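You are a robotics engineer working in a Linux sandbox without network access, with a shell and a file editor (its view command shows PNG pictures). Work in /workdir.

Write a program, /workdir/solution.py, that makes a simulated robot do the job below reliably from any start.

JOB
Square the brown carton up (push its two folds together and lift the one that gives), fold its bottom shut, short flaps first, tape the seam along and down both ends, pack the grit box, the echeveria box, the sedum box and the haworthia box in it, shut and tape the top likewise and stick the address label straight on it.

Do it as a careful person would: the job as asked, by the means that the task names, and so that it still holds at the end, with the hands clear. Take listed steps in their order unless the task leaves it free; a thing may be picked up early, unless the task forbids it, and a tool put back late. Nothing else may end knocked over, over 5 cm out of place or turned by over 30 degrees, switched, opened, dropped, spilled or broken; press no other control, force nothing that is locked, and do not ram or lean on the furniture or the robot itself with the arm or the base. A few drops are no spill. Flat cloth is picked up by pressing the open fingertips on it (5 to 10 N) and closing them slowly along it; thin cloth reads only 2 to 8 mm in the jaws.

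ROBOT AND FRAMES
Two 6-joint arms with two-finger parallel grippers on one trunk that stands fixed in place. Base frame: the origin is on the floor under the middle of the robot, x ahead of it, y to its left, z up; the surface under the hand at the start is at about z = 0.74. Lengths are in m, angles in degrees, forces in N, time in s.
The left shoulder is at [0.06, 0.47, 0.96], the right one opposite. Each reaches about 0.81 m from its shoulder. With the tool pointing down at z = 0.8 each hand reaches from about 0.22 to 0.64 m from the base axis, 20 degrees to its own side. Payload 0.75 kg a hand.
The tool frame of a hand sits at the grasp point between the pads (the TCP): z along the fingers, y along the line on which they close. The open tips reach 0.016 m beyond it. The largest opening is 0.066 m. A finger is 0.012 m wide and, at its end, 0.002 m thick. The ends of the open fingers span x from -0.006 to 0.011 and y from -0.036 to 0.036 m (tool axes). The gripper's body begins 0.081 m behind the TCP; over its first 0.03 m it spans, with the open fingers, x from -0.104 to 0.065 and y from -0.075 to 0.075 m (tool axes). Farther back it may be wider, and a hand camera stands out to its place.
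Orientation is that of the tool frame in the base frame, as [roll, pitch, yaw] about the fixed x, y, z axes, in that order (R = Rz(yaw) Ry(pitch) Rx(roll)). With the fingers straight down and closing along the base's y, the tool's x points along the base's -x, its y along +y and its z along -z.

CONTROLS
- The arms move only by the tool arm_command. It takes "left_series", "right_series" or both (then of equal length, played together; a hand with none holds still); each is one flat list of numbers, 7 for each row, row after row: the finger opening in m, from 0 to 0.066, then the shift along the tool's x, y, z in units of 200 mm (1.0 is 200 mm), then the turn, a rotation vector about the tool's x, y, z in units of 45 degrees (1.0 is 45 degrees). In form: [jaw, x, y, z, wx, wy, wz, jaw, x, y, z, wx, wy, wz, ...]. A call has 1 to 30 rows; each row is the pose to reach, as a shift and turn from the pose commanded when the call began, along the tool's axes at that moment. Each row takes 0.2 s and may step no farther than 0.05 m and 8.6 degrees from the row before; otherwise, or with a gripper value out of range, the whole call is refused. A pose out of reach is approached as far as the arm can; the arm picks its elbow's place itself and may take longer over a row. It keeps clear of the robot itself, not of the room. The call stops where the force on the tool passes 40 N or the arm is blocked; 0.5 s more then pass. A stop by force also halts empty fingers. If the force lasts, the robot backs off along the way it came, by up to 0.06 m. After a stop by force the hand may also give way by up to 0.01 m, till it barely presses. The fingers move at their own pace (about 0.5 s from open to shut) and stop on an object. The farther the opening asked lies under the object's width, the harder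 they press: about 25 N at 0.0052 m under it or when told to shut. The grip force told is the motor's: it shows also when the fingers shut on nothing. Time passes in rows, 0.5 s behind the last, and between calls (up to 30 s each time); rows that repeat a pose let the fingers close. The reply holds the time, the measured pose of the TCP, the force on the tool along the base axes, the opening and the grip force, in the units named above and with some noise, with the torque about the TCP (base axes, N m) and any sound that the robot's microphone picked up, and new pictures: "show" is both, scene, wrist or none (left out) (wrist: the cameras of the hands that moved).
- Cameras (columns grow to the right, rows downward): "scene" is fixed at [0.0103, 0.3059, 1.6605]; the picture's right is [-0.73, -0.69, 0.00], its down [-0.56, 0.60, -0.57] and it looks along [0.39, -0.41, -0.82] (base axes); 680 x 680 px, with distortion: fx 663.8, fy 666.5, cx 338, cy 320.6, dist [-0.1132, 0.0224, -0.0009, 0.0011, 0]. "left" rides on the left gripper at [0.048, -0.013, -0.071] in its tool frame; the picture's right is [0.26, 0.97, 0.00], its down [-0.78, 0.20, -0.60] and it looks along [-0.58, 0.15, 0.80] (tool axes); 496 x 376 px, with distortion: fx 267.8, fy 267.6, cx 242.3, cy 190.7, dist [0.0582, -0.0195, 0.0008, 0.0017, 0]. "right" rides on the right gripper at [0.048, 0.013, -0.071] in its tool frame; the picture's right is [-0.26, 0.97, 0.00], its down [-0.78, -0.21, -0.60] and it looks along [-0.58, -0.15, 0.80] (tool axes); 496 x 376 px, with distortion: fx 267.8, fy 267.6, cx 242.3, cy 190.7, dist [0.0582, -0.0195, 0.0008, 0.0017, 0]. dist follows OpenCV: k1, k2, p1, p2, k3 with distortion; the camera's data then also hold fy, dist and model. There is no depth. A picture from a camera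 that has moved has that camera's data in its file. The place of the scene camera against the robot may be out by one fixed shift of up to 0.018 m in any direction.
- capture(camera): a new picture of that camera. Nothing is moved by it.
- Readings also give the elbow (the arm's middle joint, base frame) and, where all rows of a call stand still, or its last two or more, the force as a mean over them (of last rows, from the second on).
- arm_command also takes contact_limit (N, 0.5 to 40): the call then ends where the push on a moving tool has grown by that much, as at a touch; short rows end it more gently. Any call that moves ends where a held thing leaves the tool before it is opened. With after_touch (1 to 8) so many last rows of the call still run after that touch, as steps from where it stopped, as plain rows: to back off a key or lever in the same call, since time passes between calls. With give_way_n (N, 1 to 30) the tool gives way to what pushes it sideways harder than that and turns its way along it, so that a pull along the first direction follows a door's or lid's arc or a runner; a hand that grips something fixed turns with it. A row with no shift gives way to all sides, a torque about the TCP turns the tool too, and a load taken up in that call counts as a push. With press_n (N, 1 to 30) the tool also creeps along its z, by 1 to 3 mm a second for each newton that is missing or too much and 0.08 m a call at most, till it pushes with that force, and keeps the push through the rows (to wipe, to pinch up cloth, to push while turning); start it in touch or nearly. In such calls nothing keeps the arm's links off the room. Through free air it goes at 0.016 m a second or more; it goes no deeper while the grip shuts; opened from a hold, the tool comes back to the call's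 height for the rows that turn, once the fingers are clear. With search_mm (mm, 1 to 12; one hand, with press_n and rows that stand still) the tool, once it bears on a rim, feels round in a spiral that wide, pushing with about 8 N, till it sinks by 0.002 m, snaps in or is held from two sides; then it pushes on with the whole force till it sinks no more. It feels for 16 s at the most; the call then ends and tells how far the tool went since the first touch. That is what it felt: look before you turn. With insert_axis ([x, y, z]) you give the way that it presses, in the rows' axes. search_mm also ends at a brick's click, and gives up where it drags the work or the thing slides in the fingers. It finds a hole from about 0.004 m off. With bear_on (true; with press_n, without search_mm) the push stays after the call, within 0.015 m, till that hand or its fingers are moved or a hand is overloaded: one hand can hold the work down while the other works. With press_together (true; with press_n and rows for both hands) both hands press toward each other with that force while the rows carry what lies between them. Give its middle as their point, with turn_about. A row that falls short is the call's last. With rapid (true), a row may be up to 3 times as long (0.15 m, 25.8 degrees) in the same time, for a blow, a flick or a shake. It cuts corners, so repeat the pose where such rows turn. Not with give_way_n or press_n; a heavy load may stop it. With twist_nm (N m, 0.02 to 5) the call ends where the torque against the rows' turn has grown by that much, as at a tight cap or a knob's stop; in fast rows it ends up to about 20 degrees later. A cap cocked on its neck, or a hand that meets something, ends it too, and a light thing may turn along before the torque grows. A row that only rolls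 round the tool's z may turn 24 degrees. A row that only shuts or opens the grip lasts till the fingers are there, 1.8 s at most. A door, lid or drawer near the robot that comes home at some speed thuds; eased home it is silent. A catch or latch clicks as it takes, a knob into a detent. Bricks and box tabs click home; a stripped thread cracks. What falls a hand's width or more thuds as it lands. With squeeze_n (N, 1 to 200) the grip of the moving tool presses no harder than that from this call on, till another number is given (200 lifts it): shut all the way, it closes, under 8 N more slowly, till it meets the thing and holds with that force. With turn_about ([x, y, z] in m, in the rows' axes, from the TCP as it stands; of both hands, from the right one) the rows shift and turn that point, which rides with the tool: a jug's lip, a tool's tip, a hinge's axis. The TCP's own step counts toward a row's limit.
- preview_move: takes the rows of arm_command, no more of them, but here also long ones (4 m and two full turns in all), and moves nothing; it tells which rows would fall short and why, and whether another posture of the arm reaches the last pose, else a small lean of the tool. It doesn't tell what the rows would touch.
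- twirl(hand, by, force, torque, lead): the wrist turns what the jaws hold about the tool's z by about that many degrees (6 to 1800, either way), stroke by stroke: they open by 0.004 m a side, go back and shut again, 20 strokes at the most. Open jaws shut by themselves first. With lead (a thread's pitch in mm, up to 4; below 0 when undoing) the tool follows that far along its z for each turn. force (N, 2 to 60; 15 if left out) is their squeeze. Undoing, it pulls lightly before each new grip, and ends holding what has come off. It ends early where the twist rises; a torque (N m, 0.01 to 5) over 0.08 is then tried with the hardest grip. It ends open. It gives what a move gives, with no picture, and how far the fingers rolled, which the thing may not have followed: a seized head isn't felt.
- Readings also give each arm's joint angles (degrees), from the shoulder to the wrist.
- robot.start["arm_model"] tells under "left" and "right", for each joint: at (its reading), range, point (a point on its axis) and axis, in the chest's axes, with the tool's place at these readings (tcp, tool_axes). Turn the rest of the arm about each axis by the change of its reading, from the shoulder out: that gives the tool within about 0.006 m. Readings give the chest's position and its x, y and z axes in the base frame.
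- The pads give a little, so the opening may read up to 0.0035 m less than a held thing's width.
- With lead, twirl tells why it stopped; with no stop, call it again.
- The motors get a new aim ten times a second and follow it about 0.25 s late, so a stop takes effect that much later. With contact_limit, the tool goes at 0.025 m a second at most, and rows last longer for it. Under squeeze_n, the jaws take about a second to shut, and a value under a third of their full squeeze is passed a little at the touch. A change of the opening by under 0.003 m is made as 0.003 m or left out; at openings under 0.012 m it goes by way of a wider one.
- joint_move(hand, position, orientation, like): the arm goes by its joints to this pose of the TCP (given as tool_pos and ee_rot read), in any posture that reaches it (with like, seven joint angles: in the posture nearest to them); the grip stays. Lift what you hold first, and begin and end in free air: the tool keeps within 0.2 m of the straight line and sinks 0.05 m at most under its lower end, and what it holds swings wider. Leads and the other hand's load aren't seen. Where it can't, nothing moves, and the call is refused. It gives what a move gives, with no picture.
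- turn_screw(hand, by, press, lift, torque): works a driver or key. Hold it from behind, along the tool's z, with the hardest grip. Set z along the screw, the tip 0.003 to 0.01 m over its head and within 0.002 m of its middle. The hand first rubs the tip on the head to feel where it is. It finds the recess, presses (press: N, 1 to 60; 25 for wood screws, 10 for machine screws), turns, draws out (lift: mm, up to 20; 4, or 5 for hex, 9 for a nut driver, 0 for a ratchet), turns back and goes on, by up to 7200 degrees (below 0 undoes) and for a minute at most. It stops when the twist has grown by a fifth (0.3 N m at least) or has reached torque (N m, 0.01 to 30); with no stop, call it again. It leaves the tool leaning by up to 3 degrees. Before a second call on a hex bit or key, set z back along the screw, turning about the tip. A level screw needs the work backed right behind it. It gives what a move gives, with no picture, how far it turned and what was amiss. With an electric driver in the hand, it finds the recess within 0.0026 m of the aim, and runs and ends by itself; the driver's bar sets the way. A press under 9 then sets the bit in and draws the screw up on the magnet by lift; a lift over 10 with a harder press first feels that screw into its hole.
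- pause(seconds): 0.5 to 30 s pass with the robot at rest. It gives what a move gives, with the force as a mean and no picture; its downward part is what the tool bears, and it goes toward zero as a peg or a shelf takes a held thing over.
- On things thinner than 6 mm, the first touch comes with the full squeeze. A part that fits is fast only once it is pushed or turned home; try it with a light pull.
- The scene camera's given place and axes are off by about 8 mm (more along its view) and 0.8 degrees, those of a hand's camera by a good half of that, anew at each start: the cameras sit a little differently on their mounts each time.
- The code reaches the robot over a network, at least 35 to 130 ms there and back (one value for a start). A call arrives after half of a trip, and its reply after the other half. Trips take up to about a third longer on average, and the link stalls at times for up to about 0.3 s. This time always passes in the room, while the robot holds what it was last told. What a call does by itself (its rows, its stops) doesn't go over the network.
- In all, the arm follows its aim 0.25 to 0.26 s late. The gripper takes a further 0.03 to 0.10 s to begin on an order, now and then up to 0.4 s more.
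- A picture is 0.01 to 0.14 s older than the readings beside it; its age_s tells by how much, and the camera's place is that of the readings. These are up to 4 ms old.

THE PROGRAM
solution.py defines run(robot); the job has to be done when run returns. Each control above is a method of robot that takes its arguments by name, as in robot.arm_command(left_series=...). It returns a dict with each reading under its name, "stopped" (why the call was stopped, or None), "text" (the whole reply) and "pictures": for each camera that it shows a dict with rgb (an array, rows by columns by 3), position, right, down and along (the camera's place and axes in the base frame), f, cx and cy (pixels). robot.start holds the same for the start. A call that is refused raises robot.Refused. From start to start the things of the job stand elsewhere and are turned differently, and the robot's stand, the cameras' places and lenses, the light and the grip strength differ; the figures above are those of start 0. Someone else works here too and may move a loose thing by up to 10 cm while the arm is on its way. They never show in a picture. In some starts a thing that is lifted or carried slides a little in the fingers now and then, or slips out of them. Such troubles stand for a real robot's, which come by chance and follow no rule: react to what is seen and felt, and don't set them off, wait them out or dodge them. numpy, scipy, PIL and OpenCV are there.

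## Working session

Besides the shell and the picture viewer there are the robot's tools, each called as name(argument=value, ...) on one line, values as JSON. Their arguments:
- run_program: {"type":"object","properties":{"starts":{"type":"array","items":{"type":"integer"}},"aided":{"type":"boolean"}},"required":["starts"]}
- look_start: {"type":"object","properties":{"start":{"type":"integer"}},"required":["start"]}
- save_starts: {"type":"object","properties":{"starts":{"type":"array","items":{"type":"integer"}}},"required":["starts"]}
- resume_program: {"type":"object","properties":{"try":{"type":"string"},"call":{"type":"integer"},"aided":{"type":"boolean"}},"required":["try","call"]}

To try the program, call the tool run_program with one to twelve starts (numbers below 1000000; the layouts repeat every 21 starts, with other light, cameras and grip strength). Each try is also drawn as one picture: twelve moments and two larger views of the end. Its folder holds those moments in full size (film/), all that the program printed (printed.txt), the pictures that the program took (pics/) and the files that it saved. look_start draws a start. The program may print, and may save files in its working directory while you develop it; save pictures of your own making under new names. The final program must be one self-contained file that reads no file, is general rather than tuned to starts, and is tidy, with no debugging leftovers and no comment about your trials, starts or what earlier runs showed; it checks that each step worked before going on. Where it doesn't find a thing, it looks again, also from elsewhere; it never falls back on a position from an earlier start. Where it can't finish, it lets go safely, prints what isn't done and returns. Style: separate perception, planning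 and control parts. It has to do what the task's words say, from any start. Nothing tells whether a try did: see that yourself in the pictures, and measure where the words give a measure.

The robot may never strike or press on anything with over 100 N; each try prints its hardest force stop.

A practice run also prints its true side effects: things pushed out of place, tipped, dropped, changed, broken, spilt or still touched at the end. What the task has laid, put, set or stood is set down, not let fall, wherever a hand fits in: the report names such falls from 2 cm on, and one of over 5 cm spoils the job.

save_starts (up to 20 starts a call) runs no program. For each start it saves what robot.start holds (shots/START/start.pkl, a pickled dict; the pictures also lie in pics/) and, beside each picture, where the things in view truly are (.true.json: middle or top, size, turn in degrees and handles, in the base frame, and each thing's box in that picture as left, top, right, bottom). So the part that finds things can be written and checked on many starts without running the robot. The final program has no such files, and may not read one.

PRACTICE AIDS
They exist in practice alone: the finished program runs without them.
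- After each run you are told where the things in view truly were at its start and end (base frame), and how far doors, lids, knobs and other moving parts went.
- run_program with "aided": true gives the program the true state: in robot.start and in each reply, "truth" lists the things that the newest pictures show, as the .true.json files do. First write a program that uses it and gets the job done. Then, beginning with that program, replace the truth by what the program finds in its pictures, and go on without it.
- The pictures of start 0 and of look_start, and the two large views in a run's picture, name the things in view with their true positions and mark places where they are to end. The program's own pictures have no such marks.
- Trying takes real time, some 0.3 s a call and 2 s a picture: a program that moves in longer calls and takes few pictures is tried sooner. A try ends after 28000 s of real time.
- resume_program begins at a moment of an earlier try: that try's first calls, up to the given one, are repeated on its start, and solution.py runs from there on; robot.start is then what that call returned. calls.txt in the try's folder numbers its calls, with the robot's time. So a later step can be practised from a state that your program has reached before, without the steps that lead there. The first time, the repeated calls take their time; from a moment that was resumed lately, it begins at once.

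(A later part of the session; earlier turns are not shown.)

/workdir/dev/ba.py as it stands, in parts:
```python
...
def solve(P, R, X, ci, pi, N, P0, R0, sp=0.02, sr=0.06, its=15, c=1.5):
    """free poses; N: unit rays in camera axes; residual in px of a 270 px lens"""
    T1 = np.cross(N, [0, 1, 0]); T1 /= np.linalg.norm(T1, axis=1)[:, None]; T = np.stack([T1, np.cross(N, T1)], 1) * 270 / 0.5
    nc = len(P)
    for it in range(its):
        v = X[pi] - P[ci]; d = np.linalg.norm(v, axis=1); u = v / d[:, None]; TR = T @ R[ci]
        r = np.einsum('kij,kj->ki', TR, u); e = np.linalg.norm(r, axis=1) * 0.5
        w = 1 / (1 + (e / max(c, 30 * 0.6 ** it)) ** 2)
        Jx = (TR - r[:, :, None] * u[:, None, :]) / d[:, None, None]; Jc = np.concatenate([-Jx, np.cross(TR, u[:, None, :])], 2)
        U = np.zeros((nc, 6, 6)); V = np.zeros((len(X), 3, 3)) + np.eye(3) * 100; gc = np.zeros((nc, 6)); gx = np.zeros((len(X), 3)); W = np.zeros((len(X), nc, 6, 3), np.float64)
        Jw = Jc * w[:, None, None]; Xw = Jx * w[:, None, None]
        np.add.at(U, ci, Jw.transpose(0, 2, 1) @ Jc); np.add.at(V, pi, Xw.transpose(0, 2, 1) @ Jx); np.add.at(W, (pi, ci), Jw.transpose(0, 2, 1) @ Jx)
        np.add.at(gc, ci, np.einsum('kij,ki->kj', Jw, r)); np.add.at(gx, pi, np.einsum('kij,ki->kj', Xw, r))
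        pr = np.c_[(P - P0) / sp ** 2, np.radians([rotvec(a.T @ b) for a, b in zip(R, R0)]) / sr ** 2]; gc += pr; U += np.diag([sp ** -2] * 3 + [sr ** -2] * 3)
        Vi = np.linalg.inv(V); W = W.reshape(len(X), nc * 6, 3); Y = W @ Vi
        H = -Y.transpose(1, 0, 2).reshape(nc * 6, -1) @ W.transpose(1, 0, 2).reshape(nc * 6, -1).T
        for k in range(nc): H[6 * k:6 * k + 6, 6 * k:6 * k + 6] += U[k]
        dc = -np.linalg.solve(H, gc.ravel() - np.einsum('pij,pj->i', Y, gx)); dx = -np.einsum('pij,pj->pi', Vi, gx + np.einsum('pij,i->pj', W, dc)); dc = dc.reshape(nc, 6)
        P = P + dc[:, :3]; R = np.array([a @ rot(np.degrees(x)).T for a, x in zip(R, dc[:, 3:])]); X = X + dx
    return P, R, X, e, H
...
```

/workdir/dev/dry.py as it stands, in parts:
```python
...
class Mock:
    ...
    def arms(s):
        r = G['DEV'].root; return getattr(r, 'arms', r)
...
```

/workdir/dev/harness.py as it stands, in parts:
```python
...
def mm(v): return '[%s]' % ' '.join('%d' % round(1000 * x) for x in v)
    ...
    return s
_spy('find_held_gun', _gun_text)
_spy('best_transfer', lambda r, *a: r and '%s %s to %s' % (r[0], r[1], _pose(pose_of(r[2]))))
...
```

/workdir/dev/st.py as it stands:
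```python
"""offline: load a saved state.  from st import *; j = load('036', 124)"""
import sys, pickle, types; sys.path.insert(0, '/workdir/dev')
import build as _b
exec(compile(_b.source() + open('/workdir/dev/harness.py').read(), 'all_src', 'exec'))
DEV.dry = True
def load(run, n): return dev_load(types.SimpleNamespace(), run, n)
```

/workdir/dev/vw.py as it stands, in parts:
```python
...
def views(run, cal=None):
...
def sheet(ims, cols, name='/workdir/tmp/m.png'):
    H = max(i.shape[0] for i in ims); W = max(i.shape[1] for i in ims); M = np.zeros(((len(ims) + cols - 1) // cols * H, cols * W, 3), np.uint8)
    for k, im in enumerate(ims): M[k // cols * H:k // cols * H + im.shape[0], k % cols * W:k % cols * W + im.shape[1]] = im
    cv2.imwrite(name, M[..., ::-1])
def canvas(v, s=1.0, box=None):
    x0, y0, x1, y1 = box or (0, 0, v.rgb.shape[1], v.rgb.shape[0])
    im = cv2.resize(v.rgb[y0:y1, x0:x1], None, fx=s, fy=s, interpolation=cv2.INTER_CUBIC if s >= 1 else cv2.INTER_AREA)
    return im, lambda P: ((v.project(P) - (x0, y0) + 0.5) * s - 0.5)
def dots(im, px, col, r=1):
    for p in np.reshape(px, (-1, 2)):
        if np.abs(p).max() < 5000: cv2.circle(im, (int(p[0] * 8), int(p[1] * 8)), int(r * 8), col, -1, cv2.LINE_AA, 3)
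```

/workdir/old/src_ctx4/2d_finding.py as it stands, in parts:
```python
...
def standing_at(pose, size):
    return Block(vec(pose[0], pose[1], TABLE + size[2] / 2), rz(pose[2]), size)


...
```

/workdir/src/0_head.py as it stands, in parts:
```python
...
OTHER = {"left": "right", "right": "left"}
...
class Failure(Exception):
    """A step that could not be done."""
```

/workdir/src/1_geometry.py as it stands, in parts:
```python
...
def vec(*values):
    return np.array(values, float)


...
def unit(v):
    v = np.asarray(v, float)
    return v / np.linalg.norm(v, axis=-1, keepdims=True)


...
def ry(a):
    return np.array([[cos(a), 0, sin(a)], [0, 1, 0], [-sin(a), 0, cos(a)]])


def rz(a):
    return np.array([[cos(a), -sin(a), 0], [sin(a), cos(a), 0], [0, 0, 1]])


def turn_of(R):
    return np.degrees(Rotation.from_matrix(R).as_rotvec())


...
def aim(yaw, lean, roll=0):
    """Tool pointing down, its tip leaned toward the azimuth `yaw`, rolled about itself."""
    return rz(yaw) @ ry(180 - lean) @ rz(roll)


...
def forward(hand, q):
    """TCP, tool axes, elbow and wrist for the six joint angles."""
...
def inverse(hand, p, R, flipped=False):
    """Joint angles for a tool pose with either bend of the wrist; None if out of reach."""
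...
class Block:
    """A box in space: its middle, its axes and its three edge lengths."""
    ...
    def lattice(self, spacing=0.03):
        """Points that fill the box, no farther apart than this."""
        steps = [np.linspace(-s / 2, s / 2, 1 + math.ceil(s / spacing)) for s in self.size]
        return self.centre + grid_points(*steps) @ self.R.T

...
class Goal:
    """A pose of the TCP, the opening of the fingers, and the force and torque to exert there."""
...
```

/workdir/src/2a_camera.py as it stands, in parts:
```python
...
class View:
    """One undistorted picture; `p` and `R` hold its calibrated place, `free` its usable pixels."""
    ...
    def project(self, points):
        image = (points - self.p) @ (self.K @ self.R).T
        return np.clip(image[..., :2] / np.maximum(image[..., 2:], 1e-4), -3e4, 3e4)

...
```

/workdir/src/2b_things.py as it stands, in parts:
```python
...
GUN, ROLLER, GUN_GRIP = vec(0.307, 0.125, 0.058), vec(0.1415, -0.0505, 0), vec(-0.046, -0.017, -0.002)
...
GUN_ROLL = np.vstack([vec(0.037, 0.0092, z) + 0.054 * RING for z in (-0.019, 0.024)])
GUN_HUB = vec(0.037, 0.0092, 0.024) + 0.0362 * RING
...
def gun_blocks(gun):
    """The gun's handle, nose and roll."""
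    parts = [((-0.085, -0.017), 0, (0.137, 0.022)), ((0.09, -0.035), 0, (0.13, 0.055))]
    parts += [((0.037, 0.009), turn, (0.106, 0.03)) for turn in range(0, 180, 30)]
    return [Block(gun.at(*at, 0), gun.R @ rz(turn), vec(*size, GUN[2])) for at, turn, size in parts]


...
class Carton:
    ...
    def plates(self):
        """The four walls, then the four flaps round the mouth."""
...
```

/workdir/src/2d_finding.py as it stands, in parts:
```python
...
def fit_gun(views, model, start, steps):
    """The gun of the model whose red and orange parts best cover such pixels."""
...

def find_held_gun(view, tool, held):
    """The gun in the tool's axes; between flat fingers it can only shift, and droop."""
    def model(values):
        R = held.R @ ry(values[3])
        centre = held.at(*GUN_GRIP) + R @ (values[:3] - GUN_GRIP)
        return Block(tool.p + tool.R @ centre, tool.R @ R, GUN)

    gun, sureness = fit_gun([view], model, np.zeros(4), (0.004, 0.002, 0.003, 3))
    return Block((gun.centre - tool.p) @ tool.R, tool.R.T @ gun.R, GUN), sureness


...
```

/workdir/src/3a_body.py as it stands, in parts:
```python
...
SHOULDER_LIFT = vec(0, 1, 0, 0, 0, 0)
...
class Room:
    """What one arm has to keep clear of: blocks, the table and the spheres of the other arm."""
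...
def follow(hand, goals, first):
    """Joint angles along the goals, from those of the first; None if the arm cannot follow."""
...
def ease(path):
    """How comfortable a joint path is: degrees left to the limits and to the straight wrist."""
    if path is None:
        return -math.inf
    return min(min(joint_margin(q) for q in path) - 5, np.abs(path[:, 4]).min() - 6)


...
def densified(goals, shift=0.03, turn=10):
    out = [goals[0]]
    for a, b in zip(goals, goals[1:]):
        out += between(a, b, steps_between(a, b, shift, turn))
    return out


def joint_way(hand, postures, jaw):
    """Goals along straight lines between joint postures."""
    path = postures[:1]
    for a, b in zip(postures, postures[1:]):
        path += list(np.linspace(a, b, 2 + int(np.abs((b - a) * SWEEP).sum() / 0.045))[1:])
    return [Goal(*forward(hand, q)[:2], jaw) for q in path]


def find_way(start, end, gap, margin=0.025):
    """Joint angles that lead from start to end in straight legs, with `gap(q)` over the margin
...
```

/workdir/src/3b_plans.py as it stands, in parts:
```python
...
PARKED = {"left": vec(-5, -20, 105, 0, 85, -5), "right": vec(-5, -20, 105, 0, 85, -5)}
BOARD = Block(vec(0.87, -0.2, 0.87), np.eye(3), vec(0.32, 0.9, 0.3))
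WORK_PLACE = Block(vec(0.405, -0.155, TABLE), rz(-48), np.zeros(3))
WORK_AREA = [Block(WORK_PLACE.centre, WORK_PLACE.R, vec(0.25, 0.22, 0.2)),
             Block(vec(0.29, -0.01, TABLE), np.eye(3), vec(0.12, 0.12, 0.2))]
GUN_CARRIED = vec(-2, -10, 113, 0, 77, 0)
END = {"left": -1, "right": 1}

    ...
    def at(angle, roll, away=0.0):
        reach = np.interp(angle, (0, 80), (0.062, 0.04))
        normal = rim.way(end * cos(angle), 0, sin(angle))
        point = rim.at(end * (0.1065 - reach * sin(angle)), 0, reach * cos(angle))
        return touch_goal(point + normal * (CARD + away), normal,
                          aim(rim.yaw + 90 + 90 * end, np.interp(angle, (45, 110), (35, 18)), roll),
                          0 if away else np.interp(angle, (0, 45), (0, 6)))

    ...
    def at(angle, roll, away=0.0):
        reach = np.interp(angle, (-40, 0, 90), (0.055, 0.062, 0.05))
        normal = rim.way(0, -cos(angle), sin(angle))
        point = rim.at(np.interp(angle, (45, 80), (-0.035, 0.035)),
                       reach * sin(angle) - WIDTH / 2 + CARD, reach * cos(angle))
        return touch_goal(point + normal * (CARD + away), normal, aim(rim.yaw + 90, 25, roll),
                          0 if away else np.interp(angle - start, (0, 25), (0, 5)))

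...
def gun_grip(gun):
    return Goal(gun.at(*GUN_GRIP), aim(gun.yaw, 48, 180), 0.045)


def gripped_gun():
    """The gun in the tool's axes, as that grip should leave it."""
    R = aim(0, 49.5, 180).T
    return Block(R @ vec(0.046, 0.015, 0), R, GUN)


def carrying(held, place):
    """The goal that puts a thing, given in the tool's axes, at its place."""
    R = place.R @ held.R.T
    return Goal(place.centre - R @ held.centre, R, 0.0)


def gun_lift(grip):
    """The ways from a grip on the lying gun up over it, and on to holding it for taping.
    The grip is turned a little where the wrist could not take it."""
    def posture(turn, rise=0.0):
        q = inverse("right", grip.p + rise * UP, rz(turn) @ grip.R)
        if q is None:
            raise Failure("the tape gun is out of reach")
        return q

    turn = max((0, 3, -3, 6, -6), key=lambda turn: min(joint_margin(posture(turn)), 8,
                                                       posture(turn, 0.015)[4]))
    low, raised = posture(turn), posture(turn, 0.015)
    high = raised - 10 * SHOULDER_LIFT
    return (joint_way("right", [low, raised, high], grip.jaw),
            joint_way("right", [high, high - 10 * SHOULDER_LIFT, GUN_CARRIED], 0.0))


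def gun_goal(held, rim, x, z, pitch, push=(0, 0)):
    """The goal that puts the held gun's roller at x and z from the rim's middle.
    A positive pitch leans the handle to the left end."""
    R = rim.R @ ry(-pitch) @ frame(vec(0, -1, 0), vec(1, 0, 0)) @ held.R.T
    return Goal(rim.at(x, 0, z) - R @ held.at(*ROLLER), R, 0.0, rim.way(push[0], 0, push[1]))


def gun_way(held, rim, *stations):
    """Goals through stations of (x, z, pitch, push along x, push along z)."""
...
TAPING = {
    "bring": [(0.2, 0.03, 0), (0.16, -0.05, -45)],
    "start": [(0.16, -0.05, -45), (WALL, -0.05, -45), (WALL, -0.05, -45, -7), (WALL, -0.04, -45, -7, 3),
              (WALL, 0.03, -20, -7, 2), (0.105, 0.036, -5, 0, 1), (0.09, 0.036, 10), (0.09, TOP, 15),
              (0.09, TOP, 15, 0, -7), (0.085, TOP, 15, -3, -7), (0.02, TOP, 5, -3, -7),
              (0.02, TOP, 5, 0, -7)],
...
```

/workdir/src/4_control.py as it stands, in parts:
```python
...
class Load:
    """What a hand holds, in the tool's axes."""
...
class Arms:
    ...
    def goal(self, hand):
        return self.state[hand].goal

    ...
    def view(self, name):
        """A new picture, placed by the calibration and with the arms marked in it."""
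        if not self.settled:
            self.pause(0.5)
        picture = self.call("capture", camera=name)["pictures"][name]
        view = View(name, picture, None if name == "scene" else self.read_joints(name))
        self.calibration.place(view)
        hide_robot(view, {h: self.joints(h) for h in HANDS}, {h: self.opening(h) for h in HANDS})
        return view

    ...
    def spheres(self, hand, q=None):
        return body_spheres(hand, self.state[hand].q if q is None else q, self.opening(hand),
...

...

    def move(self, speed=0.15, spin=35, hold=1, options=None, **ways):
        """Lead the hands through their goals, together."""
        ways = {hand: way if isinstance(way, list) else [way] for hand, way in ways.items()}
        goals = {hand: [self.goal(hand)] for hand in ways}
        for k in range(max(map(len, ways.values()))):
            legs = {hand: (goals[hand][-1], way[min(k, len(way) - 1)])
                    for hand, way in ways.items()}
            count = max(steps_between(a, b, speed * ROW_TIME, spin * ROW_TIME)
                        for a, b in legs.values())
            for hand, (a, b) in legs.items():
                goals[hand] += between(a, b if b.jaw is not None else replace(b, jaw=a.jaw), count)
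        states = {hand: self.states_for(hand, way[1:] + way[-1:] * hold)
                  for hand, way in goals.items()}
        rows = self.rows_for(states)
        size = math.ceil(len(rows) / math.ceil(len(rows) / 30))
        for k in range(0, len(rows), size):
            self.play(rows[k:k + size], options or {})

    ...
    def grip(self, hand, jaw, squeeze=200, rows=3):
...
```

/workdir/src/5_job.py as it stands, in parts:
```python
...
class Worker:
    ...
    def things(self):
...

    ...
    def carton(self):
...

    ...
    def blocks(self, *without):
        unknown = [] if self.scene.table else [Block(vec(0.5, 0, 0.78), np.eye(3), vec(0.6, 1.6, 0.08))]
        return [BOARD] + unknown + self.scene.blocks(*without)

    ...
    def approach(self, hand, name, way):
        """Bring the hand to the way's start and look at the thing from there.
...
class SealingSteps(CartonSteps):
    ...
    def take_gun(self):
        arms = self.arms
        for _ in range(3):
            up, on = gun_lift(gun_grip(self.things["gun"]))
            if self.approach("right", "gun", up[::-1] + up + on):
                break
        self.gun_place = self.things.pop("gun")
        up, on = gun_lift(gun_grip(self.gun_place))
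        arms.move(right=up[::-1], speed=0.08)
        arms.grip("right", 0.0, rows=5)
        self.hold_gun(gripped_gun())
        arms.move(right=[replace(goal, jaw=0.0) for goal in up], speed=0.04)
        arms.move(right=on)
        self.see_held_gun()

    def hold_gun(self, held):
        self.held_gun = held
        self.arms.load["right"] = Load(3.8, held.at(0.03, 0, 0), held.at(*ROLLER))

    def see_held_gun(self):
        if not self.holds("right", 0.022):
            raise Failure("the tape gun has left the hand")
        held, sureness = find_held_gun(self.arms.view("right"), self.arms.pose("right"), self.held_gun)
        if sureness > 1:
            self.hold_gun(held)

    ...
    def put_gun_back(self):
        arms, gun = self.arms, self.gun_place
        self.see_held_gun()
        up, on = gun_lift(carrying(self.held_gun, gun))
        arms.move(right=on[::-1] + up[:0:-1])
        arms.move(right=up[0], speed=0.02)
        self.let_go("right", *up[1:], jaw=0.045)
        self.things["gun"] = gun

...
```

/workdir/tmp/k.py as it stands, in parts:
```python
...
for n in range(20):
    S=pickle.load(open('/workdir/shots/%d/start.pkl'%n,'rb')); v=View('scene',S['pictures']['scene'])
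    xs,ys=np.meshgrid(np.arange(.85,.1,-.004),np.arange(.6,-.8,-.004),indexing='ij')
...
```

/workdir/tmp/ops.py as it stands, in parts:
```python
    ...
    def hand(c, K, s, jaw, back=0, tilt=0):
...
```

```bash
cd /workdir; cat > tmp/g1.py <<'E'
from vw import *
V = views('062')
def tool(v): return Goal(*forward('right', v.q['right'])[:2])
def truth(v):
    g = v.meta['truth']['red tape gun']; P = tool(v); c, h = ((vec(*x) - P.p) @ P.R for x in (g['centre'], g['handles'][0]))
    u = unit(c - h); z = unit(np.cross(u, vec(0, -1, 0))); T = np.column_stack([u, np.cross(z, u), z]) @ rz(-10.3)
    return Block(c, T, GUN)
held = gripped_gun()
def inworld(v, b): P = tool(v); return Block(P.p + P.R @ b.centre, P.R @ b.R, GUN)
ims = []
for i in (7, 9, 10, 12, 14, 15):
    v = V[i]; T = truth(v); print(i, mm(T.at(*ROLLER)), turn_of(held.R.T @ T.R).round(1), mm(T.at(*GUN_GRIP) - held.at(*GUN_GRIP)))
    P = tool(v)
    def model(values):
        R = held.R @ ry(values[3]); centre = held.at(*GUN_GRIP) + R @ (values[:3] - GUN_GRIP)
        return Block(P.p + P.R @ centre, P.R @ R, GUN)
    g, s = fit_gun([v], model, np.zeros(4), (0.004, 0.002, 0.003, 3)); b = Block((g.centre - P.p) @ P.R, P.R.T @ g.R, GUN)
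    print('    scene fit', mm(b.at(*ROLLER)), turn_of(held.R.T @ b.R).round(1), mm(b.at(*GUN_GRIP) - held.at(*GUN_GRIP)), s)
    c = v.project(g.centre).astype(int); im, pr = canvas(v, 2.0, (c[0] - 110, c[1] - 110, c[0] + 110, c[1] + 110))
    for G, col in ((g, (0, 255, 255)), (inworld(v, T), (0, 0, 255))):
        dots(im, pr(G.centre + np.vstack([GUN_ROLL, GUN_HUB, [ROLLER]]) @ G.R.T), col)
    ims.append(im)
sheet(ims, 3)
E
./py tmp/g1.py
```

```text
7 [124 30 150] [0.  2.2 1.9] [8 1 2]
    scene fit [132 32 143] [ 0.  -2.2 -0. ] [5 -4 5] 1.8642844499384614
9 [127 31 151] [0.  1.7 0.8] [9 -2 4]
    scene fit [129 33 146] [-0.  0. -0.] [7 -3 3] 1.3435732046504183
10 [127 35 148] [0.  1.3 0.3] [8 1 3]
    scene fit [126 35 151] [-0.   1.7 -0. ] [8 0 5] 1.1930511447800711
12 [133 69 128] [  0.2  -2.8 -10. ] [10 2 -2]
    scene fit [155 40 124] [-0.  -9.2  0. ] [12 5 3] 1.0103411976306607
14 [132 42 148] [-0.   0.4 -1.5] [12 1 6]
    scene fit [138 37 145] [ 0. -3.  0.] [9 1 9] 1.457310672233454
15 [131 40 149] [-0.   0.8 -1. ] [12 1 6]
    scene fit [138 37 141] [ 0. -3. -0.] [9 2 5] 1.4525871930057055
```

View /workdir/tmp/m.png

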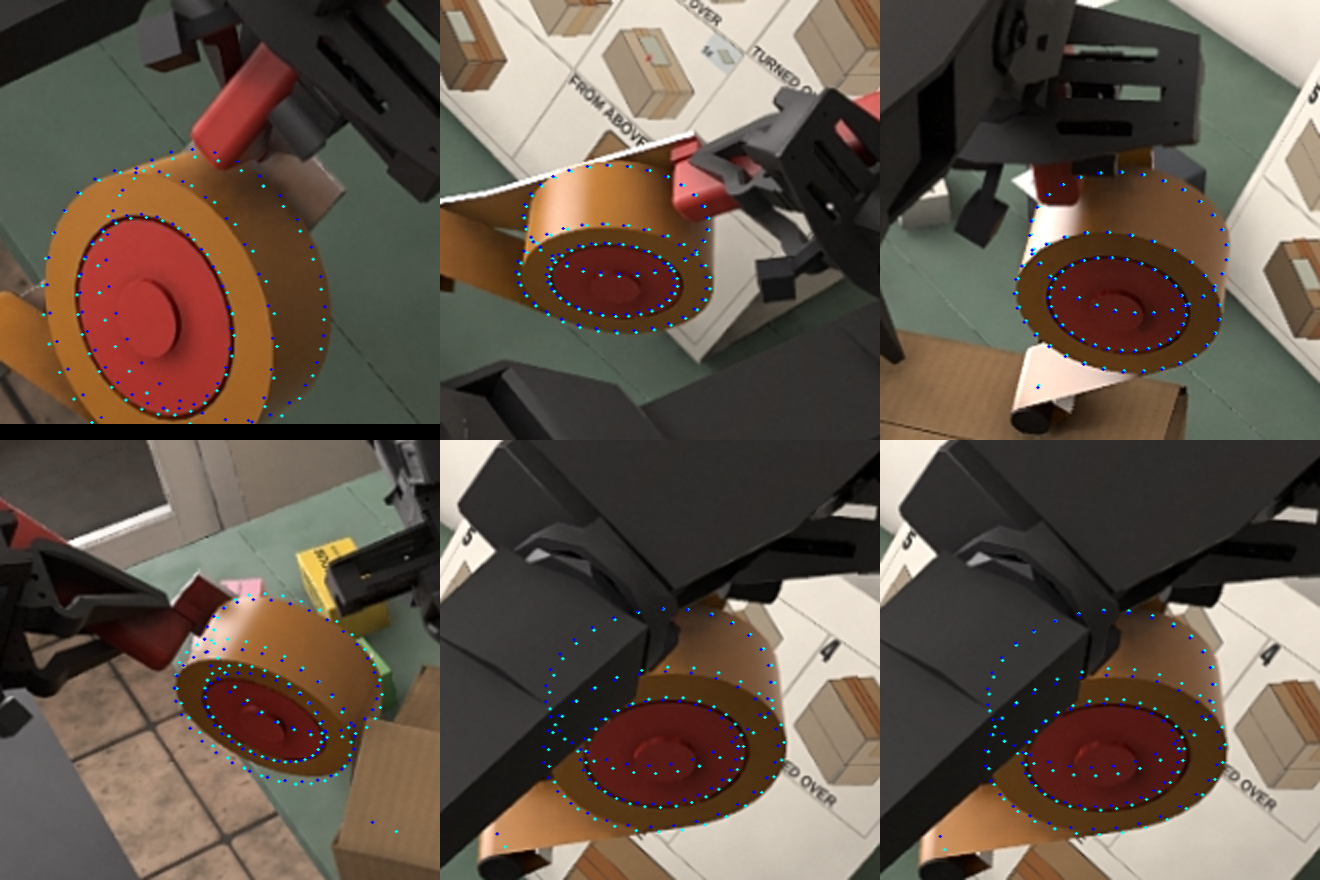

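```bash
cd /workdir; cat >> tmp/g1.py <<'E'
print('joint')
for a, b in ((8, 7), (16, 15)):
    P = tool(V[a]); T = truth(V[b])
    for free in (1, 0):
        def model(values):
            R = held.R @ ry(1.5 + values[3] * free); centre = held.at(*GUN_GRIP) + R @ (values[:3] - GUN_GRIP)
            return Block(P.p + P.R @ centre, P.R @ R, GUN)
        for vs in ([V[a]], [V[b]], [V[a], V[b]]):
            g, s = fit_gun(vs, model, np.zeros(4), (0.004, 0.002, 0.003, 3)); B = Block((g.centre - P.p) @ P.R, P.R.T @ g.R, GUN)
            print(a, free, [v.name for v in vs], mm(B.at(*ROLLER) - T.at(*ROLLER)), mm(B.at(0.037, 0.009, 0) - T.at(0.037, 0.009, 0)), turn_of(held.R.T @ B.R).round(1), mm(B.at(*GUN_GRIP) - held.at(*GUN_GRIP)), round(s, 2))
E
./py tmp/g1.py | sed -n '/joint/,$p'
```

```text
joint
8 1 ['right'] [10 4 -14] [4 0 -6] [ 0.  -2.6 -0. ] [6 -2 0] 2.01
8 1 ['scene'] [6 2 -5] [2 -2 1] [ 0.  -1.5 -0. ] [5 -3 6] 1.88
8 1 ['right', 'scene'] [6 3 -10] [3 -1 -5] [ 0.  -0.8 -0. ] [7 -3 0] 1.97
8 0 ['right'] [1 4 -7] [1 1 -5] [-0.   1.5 -0. ] [7 -1 -3] 1.97
8 0 ['scene'] [3 1 -8] [3 -3 -6] [-0.   1.5 -0. ] [9 -5 -3] 1.86
8 0 ['right', 'scene'] [1 3 -6] [1 -1 -3] [-0.   1.5 -0. ] [8 -3 -1] 1.96
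16 1 ['right'] [12 -9 1] [5 -7 7] [ 0.  -4.5 -0. ] [11 -4 18] 1.36
16 1 ['scene'] [5 -3 -7] [1 -1 -5] [ 0.  -1.5  0. ] [11 2 3] 1.45
16 1 ['right', 'scene'] [5 -8 9] [2 -6 11] [ 0.  -1.1 -0. ] [11 -4 19] 1.37
16 0 ['right'] [0 -8 12] [0 -6 10] [0.  1.5 0. ] [13 -3 16] 1.3
16 0 ['scene'] [0 -5 4] [1 -3 2] [0.  1.5 0. ] [13 -1 7] 1.47
16 0 ['right', 'scene'] [0 -8 12] [0 -6 10] [0.  1.5 0. ] [13 -3 16] 1.34
```

```bash
cd /workdir; cp -r src old/src_ctx7; python3 - <<'E'
import re
def sub(f, a, b):
    s = open(f).read(); assert s.count(a) == 1, (f, a, s.count(a)); open(f, 'w').write(s.replace(a, b))
sub('src/2d_finding.py', '''def find_held_gun(view, tool, held):
    """The gun in the tool's axes; between flat fingers it can only shift, and droop."""
    def model(values):
        R = held.R @ ry(values[3])
        centre = held.at(*GUN_GRIP) + R @ (values[:3] - GUN_GRIP)
        return Block(tool.p + tool.R @ centre, tool.R @ R, GUN)

    gun, sureness = fit_gun([view], model, np.zeros(4), (0.004, 0.002, 0.003, 3))
    return Block((gun.centre - tool.p) @ tool.R, tool.R.T @ gun.R, GUN), sureness
''', '''def find_held_gun(views, tool, held):
    """The gun in the tool's axes, with its handle resting against the hand."""
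    def model(shift):
        return Block(tool.p + tool.R @ held.at(*shift), tool.R @ held.R, GUN)

    gun, sureness = fit_gun(views, model, np.zeros(3), (0.004, 0.002, 0.003))
    return replace(held, centre=(gun.centre - tool.p) @ tool.R), sureness
''')
sub('src/3b_plans.py', 'GUN_CARRIED = vec(-2, -10, 113, 0, 77, 0)\n', '')
sub('src/3b_plans.py', '''    R = aim(0, 49.5, 180).T
    return Block(R @ vec(0.046, 0.015, 0), R, GUN)''', '''    R = aim(0, 51, 180).T
    return Block(R @ vec(0.05, 0.017, 0.005), R, GUN)''')
sub('src/3b_plans.py', '''    """The ways from a grip on the lying gun up over it, and on to holding it for taping.
    The grip''', '''    """The way from a grip on the lying gun up over it.
    The grip''')
sub('src/3b_plans.py', '''    high = raised - 10 * SHOULDER_LIFT
    return (joint_way("right", [low, raised, high], grip.jaw),
            joint_way("right", [high, high - 10 * SHOULDER_LIFT, GUN_CARRIED], 0.0))
''', '''    return joint_way("right", [low, raised, raised - 10 * SHOULDER_LIFT], grip.jaw)
''')
sub('src/4_control.py', '''    def move(self, speed=0.15''', '''    def glide(self, hand, goal, blocks):
        """Go smoothly to a goal, round the blocks and the other arm, with the wrist bent one way."""
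        room, start = Room(blocks, self.spheres(OTHER[hand])), self.state[hand].q
        end = inverse(hand, goal.p, goal.R, start[4] < 0)

        def gap(q):
            bend = q[4] * np.sign(start[4])
            return min(room.gap(*self.spheres(hand, q)), bend / 500)

        legs = None if end is None else find_way(start, end, gap, 0.035)
        if legs is None:
            raise Failure(f"the {hand} arm finds no free way")
        self.move(**{hand: joint_way(hand, [start] + legs, goal.jaw)})

    def move(self, speed=0.15''')
sub('src/5_job.py', '''            up, on = gun_lift(gun_grip(self.things["gun"]))
            if self.approach("right", "gun", up[::-1] + up + on):
                break
        self.gun_place = self.things.pop("gun")
        up, on = gun_lift(gun_grip(self.gun_place))
''', '''            if self.approach("right", "gun", gun_lift(gun_grip(self.things["gun"]))[::-1]):
                break
        self.gun_place = self.things.pop("gun")
        up = gun_lift(gun_grip(self.gun_place))
''')
sub('src/5_job.py', '''        arms.move(right=on)
        self.see_held_gun()
''', '''        arms.glide("right", gun_goal(self.held_gun, self.rim, *TAPING["bring"][0]), self.blocks())
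        self.see_held_gun()
''')
sub('src/5_job.py', '''        self.arms.load["right"] = Load(3.8, held.at(0.03, 0, 0), held.at(*ROLLER))
''', '''        outline = np.vstack([block.lattice(0.07) for block in gun_blocks(held)])
        self.arms.load["right"] = Load(3.8, held.at(0.03, 0, 0), held.at(*ROLLER), outline)
''')
sub('src/5_job.py', '''        held, sureness = find_held_gun(self.arms.view("right"), self.arms.pose("right"), self.held_gun)
''', '''        views = [self.arms.view(name) for name in ("right", "scene")]
        held, sureness = find_held_gun(views, self.arms.pose("right"), self.held_gun)
''')
sub('src/5_job.py', '''        up, on = gun_lift(carrying(self.held_gun, gun))
        arms.move(right=on[::-1] + up[:0:-1])
''', '''        up = gun_lift(carrying(self.held_gun, gun))
        arms.glide("right", up[-1], self.blocks())
        arms.move(right=up[:0:-1], speed=0.08)
''')
E
cat > tmp/g2.py <<'E'
from st import *
import time
j = load('061_start10/', 353); a = j.arms
j.hold_gun(gripped_gun()); rim = j.rim; held = j.held_gun
print(len(a.load['right'].outline))
for name, st in TAPING.items():
    way = gun_way(held, rim, *st); path = follow('right', densified(way), inverse('right', way[0].p, way[0].R))
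    room = Room([BOARD]); roomc = Room(j.carton.plates(), a.spheres('left'))
    print(name, path[0].round(), path[-1].round(), 'ease %.0f' % ease(path), 'board', mm([min(room.gap(*a.spheres('right', q)) for q in path)]), 'carton', mm([min(roomc.gap(*a.spheres('right', q)) for q in path)]))
rng = np.random.default_rng(1)
for k in range(24):
    pose = rng.uniform((0.45, -0.58, -20), (0.64, -0.43, 38)); gun = standing_at(pose, GUN)
    try: up = gun_lift(gun_grip(gun))
    except Failure as e: print(pose, e); continue
    q0 = inverse('right', up[-1].p, up[-1].R)
    out = []
    def mv(**k):
        way = k['right']; path = follow('right', way, a.state['right'].q); room = Room(j.blocks('gun'), a.spheres('left'))
        out.append((len(way), mm([min(room.gap(*a.spheres('right', q)) for q in path)]), path[:, 0].min().round(), path[:, 4].min().round(), path[-1].round(), mm([max(g.p[2] for g in way)])))
    a.move = mv; t = time.time()
    try:
        a.state['right'].q = q0; a.glide('right', gun_goal(held, rim, *TAPING['bring'][0]), j.blocks('gun'))
        g = gun_goal(held, rim, *TAPING['leave'][-1]); a.state['right'].q = inverse('right', g.p, g.R); a.glide('right', up[-1], j.blocks('gun'))
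    except Failure as e: out.append(e)
    print(pose.round(2), q0.round(), out[0][:4] + out[0][5:] if len(out) > 1 else out, out[-1][:4] if not isinstance(out[-1], Failure) else out[-1], '%.1fs' % (time.time() - t))
E
./py tmp/g2.py 2>&1 | sed 's/np.float64//g'
```

```text
96
bring [  7.  14.  66.  24.  69. -39.] [ -9.  49.  46.  57.  90. -39.] ease 16 board [17] carton [30]
start [ -9.  49.  46.  57.  90. -39.] [36. -2. 90.  1. 53. -9.] ease 16 board [17] carton [-2]
finish [36. -2. 90.  1. 53. -9.] [ 91.  37.  70. -65.  87.  38.] ease 28 board [100] carton [-49]
cut [ 91.  37.  70. -65.  87.  38.] [ 81.  16.  84. -49.  69.  40.] ease 28 board [100] carton [-51]
leave [ 81.  16.  84. -49.  69.  40.] [  7.  16.  57.  23.  75. -36.] ease 23 board [74] carton [-47]
[  0.55  -0.44 -11.64] [  11.   18.  132. -146.   30.  -15.] (34, '[-17]', (3.0), (27.0), '[1132]') (35, '[-17]', (7.0), (28.0)) 0.9s
[ 0.63 -0.53  4.55] [-14.  26. 111. 133.  19.  33.] (57, '[-103]', (-20.0), (-7.0), '[1132]') (34, '[-103]', (-14.0), (19.0)) 1.4s
[ 0.61 -0.52 11.88] [-16.  25. 114. 121.  24.  36.] (39, '[-89]', (-19.0), (12.0), '[1136]') (35, '[-89]', (-16.0), (24.0)) 1.2s
[ 0.46 -0.47 11.21] [-14.  13. 149. 151.  41.   5.] (41, '[45]', (-14.0), (41.0), '[1204]') (47, '[45]', (-14.0), (41.0)) 0.3s
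[ 0.51 -0.46 -2.41] [   3.   15.  140. -164.   34.   -5.] (38, '[14]', (-3.0), (30.0), '[1132]') (50, '[14]', (2.0), (32.0)) 0.8s
[ 0.54 -0.56  3.38] [-23.  19. 130. 139.  30.  19.] (63, '[-12]', (-47.0), (30.0), '[1322]') (51, '[-12]', (-24.0), (28.0)) 1.9s
[ 0.49 -0.54 23.52] [-33.  18. 130. 103.  39.  29.] (35, '[28]', (-35.0), (33.0), '[1132]') (50, '[28]', (-33.0), (39.0)) 0.9s
[ 0.5  -0.51 36.88] [-29.  22. 122.  87.  43.  37.] (33, '[18]', (-29.0), (43.0), '[1173]') (41, '[18]', (-30.0), (43.0)) 0.8s
[ 0.63 -0.47 11.39] [ -8.  26. 111. 131.  19.  34.] (33, '[-115]', (-12.0), (17.0), '[1132]') (32, '[-115]', (-8.0), (19.0)) 1.1s
[ 0.5  -0.56 36.26] [-36.  24. 117.  79.  46.  41.] (32, '[20]', (-36.0), (41.0), '[1132]') (37, '[20]', (-36.0), (46.0)) 0.6s
[ 0.55 -0.56 16.16] [-28.  22. 121. 108.  33.  36.] (35, '[-31]', (-34.0), (27.0), '[1132]') (40, '[-31]', (-28.0), (33.0)) 0.9s
[ 0.6  -0.49 33.2 ] [-20.  28. 106.  87.  37.  52.] (31, '[-79]', (-20.0), (37.0), '[1176]') (29, '[-79]', (-20.0), (37.0)) 0.9s
[ 0.46 -0.5   6.64] [-19.  13. 148. 150.  40.   6.] (42, '[45]', (-19.0), (40.0), '[1204]') (44, '[36]', (-19.0), (40.0)) 0.3s
[ 0.46 -0.48 29.45] [-27.  16. 137. 108.  41.  21.] (39, '[42]', (-27.0), (41.0), '[1272]') (37, '[35]', (-27.0), (41.0)) 0.2s
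[ 0.56 -0.54 28.71] [-28.  26. 112.  89.  38.  46.] (36, '[-45]', (-28.0), (38.0), '[1179]') (38, '[-45]', (-28.0), (38.0)) 0.9s
[ 0.55 -0.5  23.68] [-22.  21. 122. 108.  34.  35.] (33, '[-32]', (-22.0), (34.0), '[1179]') (41, '[-32]', (-22.0), (34.0)) 1.0s
[ 0.48 -0.46 19.63] [-16.  15. 142. 135.  38.  13.] (42, '[35]', (-16.0), (38.0), '[1372]') (45, '[35]', (-19.0), (38.0)) 1.4s
[ 0.6  -0.55 26.54] [-26.  29. 104.  86.  36.  54.] (28, '[-82]', (-26.0), (36.0), '[1132]') (31, '[-82]', (-26.0), (36.0)) 0.9s
[ 0.49 -0.57 29.6 ] [-38.  21. 123.  87.  44.  36.] (34, '[33]', (-38.0), (37.0), '[1132]') (43, '[33]', (-38.0), (44.0)) 0.8s
[ 0.61 -0.45  7.37] [ -3.  24. 117. 156.  20.  16.] (40, '[-94]', (-7.0), (7.0), '[1132]') (33, '[-94]', (-3.0), (19.0)) 1.4s
[ 0.5  -0.58 17.45] [-35.  20. 127. 104.  37.  31.] (35, '[16]', (-37.0), (32.0), '[1132]') (42, '[16]', (-35.0), (36.0)) 1.2s
[ 0.59 -0.45 -3.65] [   3.   21.  124. -161.   23.  -11.] (34, '[-60]', (-1.0), (22.0), '[1132]') (42, '[-60]', (2.0), (22.0)) 1.0s
[ 0.49 -0.48 26.69] [-24.  17. 134. 112.  38.  24.] (37, '[24]', (-24.0), (38.0), '[1248]') (42, '[24]', (-25.0), (38.0)) 0.9s
[ 0.63 -0.56  7.97] [-19.  28. 107. 115.  22.  45.] (30, '[-99]', (-19.0), (22.0), '[1132]') (32, '[-99]', (-19.0), (22.0)) 0.1s
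```

```bash
cd /workdir; cat > tmp/g3.py <<'E'
from vw import *
import json
ims = []
for s in range(21):
    try: S = pickle.load(open('shots/%d/start.pkl' % s, 'rb'))
    except FileNotFoundError: continue
    v = View('scene', S['pictures']['scene'])
    im, pr = canvas(v, 0.62, (250, 0, 680, 430))
    for y in (-0.65, -0.45, 0.05, 0.25):
        dots(im, pr(np.linspace(vec(0.71, y, 0.74), vec(0.71, y, 1.02), 12)), (255, 0, 0)); dots(im, pr(np.linspace(vec(0.71, y, 0.74), vec(0.95, y, 0.74), 12)), (0, 0, 255))
    cv2.putText(im, str(s), (4, 16), 0, 0.6, (255, 255, 0), 2)
    ims.append(im)
    T = json.load(open(glob.glob('shots/%d/pics/*scene*.true.json' % s)[0]))
    if s == 0: print([t['name'] for t in (T if isinstance(T, list) else T['things'])])
sheet(ims[:20], 5)
E
./py tmp/g3.py
```

```text
['brown carton', 'grit box', 'brown carton inside', 'echeveria box', 'sedum box', 'haworthia box', 'address label', 'brown carton left bottom flap', 'brown carton front bottom flap', 'brown carton left wall', 'brown carton left top flap', 'brown carton front top flap', 'brown carton back bottom flap', 'brown carton back wall', 'brown carton back top flap', 'label feeder']
```

View /workdir/tmp/m.png

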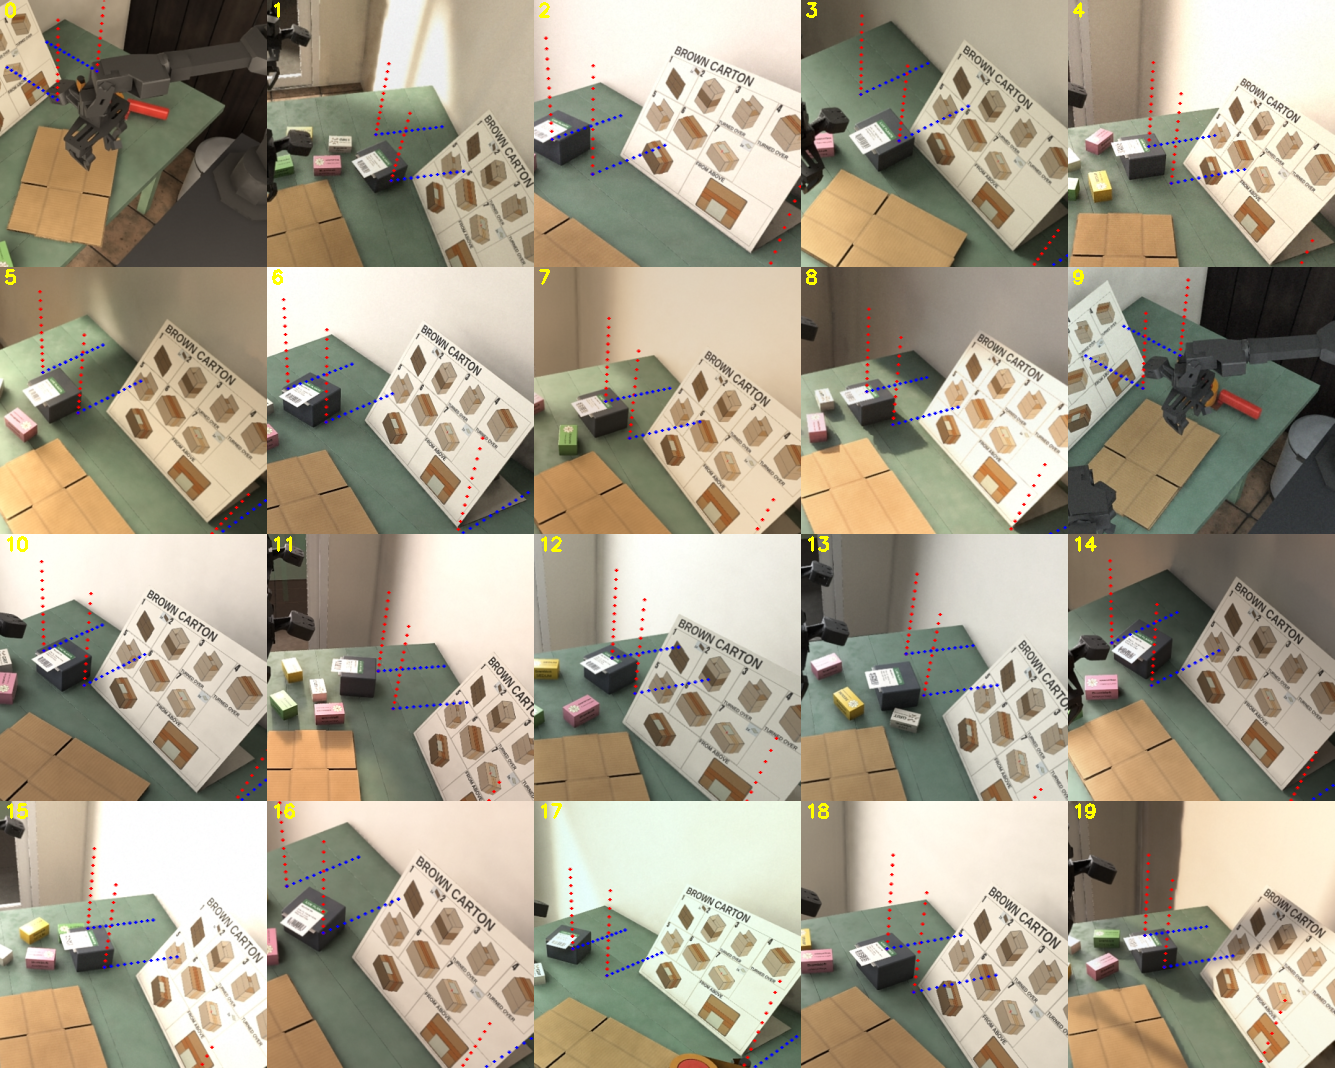

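```bash
cd /workdir; python3 - <<'E'
def sub(f, a, b):
    s = open(f).read(); assert s.count(a) == 1, (f, a, s.count(a)); open(f, 'w').write(s.replace(a, b))
sub('src/3b_plans.py', 'BOARD = Block(vec(0.87, -0.2, 0.87), np.eye(3), vec(0.32, 0.9, 0.3))\n', '''BACKDROP = [Block(vec(0.89, -0.18, 0.86), ry(28), vec(0.2, 0.52, 0.38)),
            Block(vec(1.05, 0, 1), np.eye(3), vec(0.2, 2, 2))]
''')
sub('src/5_job.py', 'return [BOARD] + unknown', 'return BACKDROP + unknown')
E
grep -n BOARD src/*.py; sed -i 's/Room(\[BOARD\])/Room(BACKDROP)/' tmp/g2.py; ./py tmp/g2.py 2>&1 | sed 's/np.float64//g' | cut -c1-150
```

```text
96
bring [  7.  14.  66.  24.  69. -39.] [ -9.  49.  46.  57.  90. -39.] ease 16 board [81] carton [30]
start [ -9.  49.  46.  57.  90. -39.] [36. -2. 90.  1. 53. -9.] ease 16 board [81] carton [-2]
finish [36. -2. 90.  1. 53. -9.] [ 91.  37.  70. -65.  87.  38.] ease 28 board [100] carton [-49]
cut [ 91.  37.  70. -65.  87.  38.] [ 81.  16.  84. -49.  69.  40.] ease 28 board [100] carton [-51]
leave [ 81.  16.  84. -49.  69.  40.] [  7.  16.  57.  23.  75. -36.] ease 23 board [105] carton [-47]
[  0.55  -0.44 -11.64] [  11.   18.  132. -146.   30.  -15.] (30, '[51]', (7.0), (30.0), '[1132]') (32, '[51]', (7.0), (30.0)) 0.1s
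[ 0.63 -0.53  4.55] [-14.  26. 111. 133.  19.  33.] (34, '[47]', (-14.0), (19.0), '[1204]') (32, '[43]', (-14.0), (19.0)) 0.2s
[ 0.61 -0.52 11.88] [-16.  25. 114. 121.  24.  36.] (34, '[52]', (-16.0), (24.0), '[1204]') (32, '[48]', (-16.0), (24.0)) 0.2s
[ 0.46 -0.47 11.21] [-14.  13. 149. 151.  41.   5.] (37, '[36]', (-14.0), (41.0), '[1204]') (38, '[62]', (-14.0), (41.0)) 0.2s
[ 0.51 -0.46 -2.41] [   3.   15.  140. -164.   34.   -5.] (33, '[78]', (3.0), (34.0), '[1132]') (34, '[79]', (3.0), (34.0)) 0.1s
[ 0.54 -0.56  3.38] [-23.  19. 130. 139.  30.  19.] (37, '[51]', (-23.0), (30.0), '[1204]') (37, '[42]', (-23.0), (30.0)) 0.1s
[ 0.49 -0.54 23.52] [-33.  18. 130. 103.  39.  29.] (40, '[58]', (-33.0), (39.0), '[1272]') (38, '[46]', (-33.0), (39.0)) 0.2s
[ 0.5  -0.51 36.88] [-29.  22. 122.  87.  43.  37.] (37, '[47]', (-29.0), (43.0), '[1272]') (35, '[37]', (-29.0), (43.0)) 0.2s
[ 0.63 -0.47 11.39] [ -8.  26. 111. 131.  19.  34.] (59, '[11]', (-45.0), (19.0), '[1349]') (33, '[11]', (-10.0), (19.0)) 1.4s
[ 0.5  -0.56 36.26] [-36.  24. 117.  79.  46.  41.] (34, '[44]', (-36.0), (46.0), '[1204]') (32, '[43]', (-36.0), (46.0)) 0.1s
[ 0.55 -0.56 16.16] [-28.  22. 121. 108.  33.  36.] (35, '[48]', (-28.0), (33.0), '[1204]') (34, '[46]', (-28.0), (33.0)) 0.1s
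[ 0.6  -0.49 33.2 ] [-20.  28. 106.  87.  37.  52.] (31, '[14]', (-20.0), (37.0), '[1204]') (29, '[14]', (-20.0), (37.0)) 0.2s
[ 0.46 -0.5   6.64] [-19.  13. 148. 150.  40.   6.] (37, '[36]', (-19.0), (40.0), '[1204]') (39, '[62]', (-19.0), (40.0)) 0.2s
[ 0.46 -0.48 29.45] [-27.  16. 137. 108.  41.  21.] (39, '[45]', (-27.0), (41.0), '[1272]') (37, '[52]', (-27.0), (41.0)) 0.2s
[ 0.56 -0.54 28.71] [-28.  26. 112.  89.  38.  46.] (33, '[41]', (-28.0), (38.0), '[1204]') (31, '[45]', (-28.0), (38.0)) 0.1s
[ 0.55 -0.5  23.68] [-22.  21. 122. 108.  34.  35.] (38, '[45]', (-22.0), (34.0), '[1272]') (35, '[43]', (-22.0), (34.0)) 0.2s
[ 0.48 -0.46 19.63] [-16.  15. 142. 135.  38.  13.] (39, '[62]', (-16.0), (38.0), '[1272]') (37, '[57]', (-16.0), (38.0)) 0.2s
[ 0.6  -0.55 26.54] [-26.  29. 104.  86.  36.  54.] (32, '[56]', (-26.0), (36.0), '[1204]') (30, '[50]', (-26.0), (36.0)) 0.2s
[ 0.49 -0.57 29.6 ] [-38.  21. 123.  87.  44.  36.] (35, '[44]', (-38.0), (44.0), '[1204]') (34, '[42]', (-38.0), (44.0)) 0.1s
[ 0.61 -0.45  7.37] [ -3.  24. 117. 156.  20.  16.] (34, '[-3]', (-3.0), (20.0), '[1204]') (32, '[-3]', (-3.0), (20.0)) 0.2s
[ 0.5  -0.58 17.45] [-35.  20. 127. 104.  37.  31.] (36, '[46]', (-35.0), (37.0), '[1204]') (36, '[43]', (-35.0), (37.0)) 0.1s
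[ 0.59 -0.45 -3.65] [   3.   21.  124. -161.   23.  -11.] (31, '[43]', (3.0), (23.0), '[1132]') (33, '[43]', (3.0), (23.0)) 0.1s
[ 0.49 -0.48 26.69] [-24.  17. 134. 112.  38.  24.] (39, '[59]', (-24.0), (38.0), '[1272]') (37, '[43]', (-24.0), (38.0)) 0.2s
[ 0.63 -0.56  7.97] [-19.  28. 107. 115.  22.  45.] (34, '[44]', (-19.0), (22.0), '[1204]') (32, '[40]', (-19.0), (22.0)) 0.2s
```

```bash
cd /workdir; sed -i "s/_spy('find_held_gun', _gun_text)/_spy('find_held_gun', _gun_text)/" dev/harness.py; ./go 13 12
```

```text
   MOCK: arms 21 mm apart after call 452
end at call 769 real 10 s
dry run ok, calls up to 769
```

resume_program(try="061_start10", call=353, aided=true)

```text
start 10: the program ran to its end; ended at 714 s after 190 calls; force stops 1, the hardest at 42 N; side effects: post grit is still touched; plant carton front top is still touched; picture: runs/063_start10/film.png
truly, at the start (base frame, m): brown carton middle [0.44, -0.105, 0.742], turned -76.0 degrees; grit box middle [0.581, 0.243, 0.756], turned -111.0 degrees; brown carton inside top [0.399, -0.115, 0.818], turned -76.0 degrees; echeveria box middle [0.383, 0.095, 0.76], turned -169.0 degrees; sedum box middle [0.444, 0.252, 0.76], turned 82.0 degrees; haworthia box middle [0.525, 0.133, 0.76], turned 48.0 degrees; address label middle [0.667, 0.105, 0.815], turned -87.0 degrees; brown carton left bottom flap middle [0.352, -0.091, 0.748], turned to 0.0 degrees (shut 90.0, open 0.0); brown carton front bottom flap middle [0.356, -0.126, 0.742], turned to 0.0 degrees (shut 90.0, open 0.0); brown carton left wall middle [0.432, -0.071, 0.748], turned to 2.0 degrees (shut 90.0, open 0.0); brown carton left top flap middle [0.512, -0.051, 0.748], turned to 0.0 degrees (shut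 90.0, open 0.0); brown carton back bottom flap middle [0.392, -0.271, 0.751], turned to 0.0 degrees (shut 90.0, open 0.0); brown carton front top flap middle [0.524, -0.084, 0.742], turned to 0.0 degrees (shut 90.0, open 0.0); brown carton back wall middle [0.476, -0.25, 0.751], turned to 178.0 degrees (shut 90.0, open 0.0); brown carton right bottom flap middle [0.405, -0.304, 0.744], turned to -0.0 degrees (shut 90.0, open 0.0); brown carton right wall middle [0.485, -0.285, 0.744], turned to 2.0 degrees (shut 90.0, open 0.0)
truly, at the end (base frame, m): brown carton middle [0.463, -0.185, 0.79], turned -66.0 degrees; grit box middle [0.453, -0.235, 0.806], turned 113.0 degrees; echeveria box middle [0.379, 0.141, 0.76], turned -180.0 degrees; sedum box middle [0.444, 0.252, 0.76], turned 82.0 degrees; haworthia box middle [0.344, 0.259, 0.76], turned 60.0 degrees; address label middle [0.667, 0.105, 0.815], turned -87.0 degrees; brown carton front top flap middle [0.467, -0.183, 0.876], turned to -2.7 degrees (shut 90.0, open 0.0); brown carton front bottom flap middle [0.426, -0.201, 0.743], turned to 90.2 degrees (shut 90.0, open 0.0); brown carton right bottom flap middle [0.421, -0.281, 0.748], turned to 89.9 degrees (shut 90.0, open 0.0); brown carton right wall middle [0.436, -0.316, 0.793], turned to 92.4 degrees (shut 90.0, open 0.0); brown carton right top flap middle [0.439, -0.314, 0.875], turned to -0.0 degrees (shut 90.0, open 0.0); brown carton back bottom flap middle [0.353, -0.226, 0.746], turned to 90.2 degrees (shut 90.0, open 0.0); brown carton back wall middle [0.319, -0.241, 0.795], turned to 87.6 degrees (shut 90.0, open 0.0); brown carton left bottom flap middle [0.359, -0.147, 0.748], turned to 89.9 degrees (shut 90.0, open 0.0); brown carton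 back top flap middle [0.322, -0.24, 0.882], turned to -1.0 degrees (shut 90.0, open 0.0); brown carton left wall middle [0.346, -0.11, 0.793], turned to 92.4 degrees (shut 90.0, open 0.0)
truly, parts that move: brown carton left bottom flap turns from 90 (shut) to 0 (open) degrees: 0 at the start, 0 to 90 on the way, 89.9 at the end; brown carton front bottom flap turns from 90 (shut) to 0 (open) degrees: 0 at the start, 0 to 90.3 on the way, 90.2 at the end; brown carton left wall turns from 90 (shut) to 0 (open) degrees: 2 at the start, 2 to 92.4 on the way, 92.4 at the end; brown carton left top flap turns from 90 (shut) to 0 (open) degrees: 0 at the start, 0 to 0 on the way, 0 at the end; brown carton back bottom flap turns from 90 (shut) to 0 (open) degrees: 0 at the start, 0 to 90.3 on the way, 90.2 at the end; brown carton front top flap turns from 90 (shut) to 0 (open) degrees: 0 at the start, -2.7 to 2.6 on the way, -2.7 at the end; brown carton back wall turns from 90 (shut) to 0 (open) degrees: 178 at the start, 87.6 to 178 on the way, 87.6 at the end; brown carton right bottom flap turns from 90 (shut) to 0 (open) degrees: -0 at the start, -0 to 90 on the way, 89.9 at the end
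FAILED in pack Failure('a move was stopped: stopped in row 5 (right hand): the force on the tool passed its limit at 42 N (the readings are from after the stop); the
end at call 543 real 337 s
```

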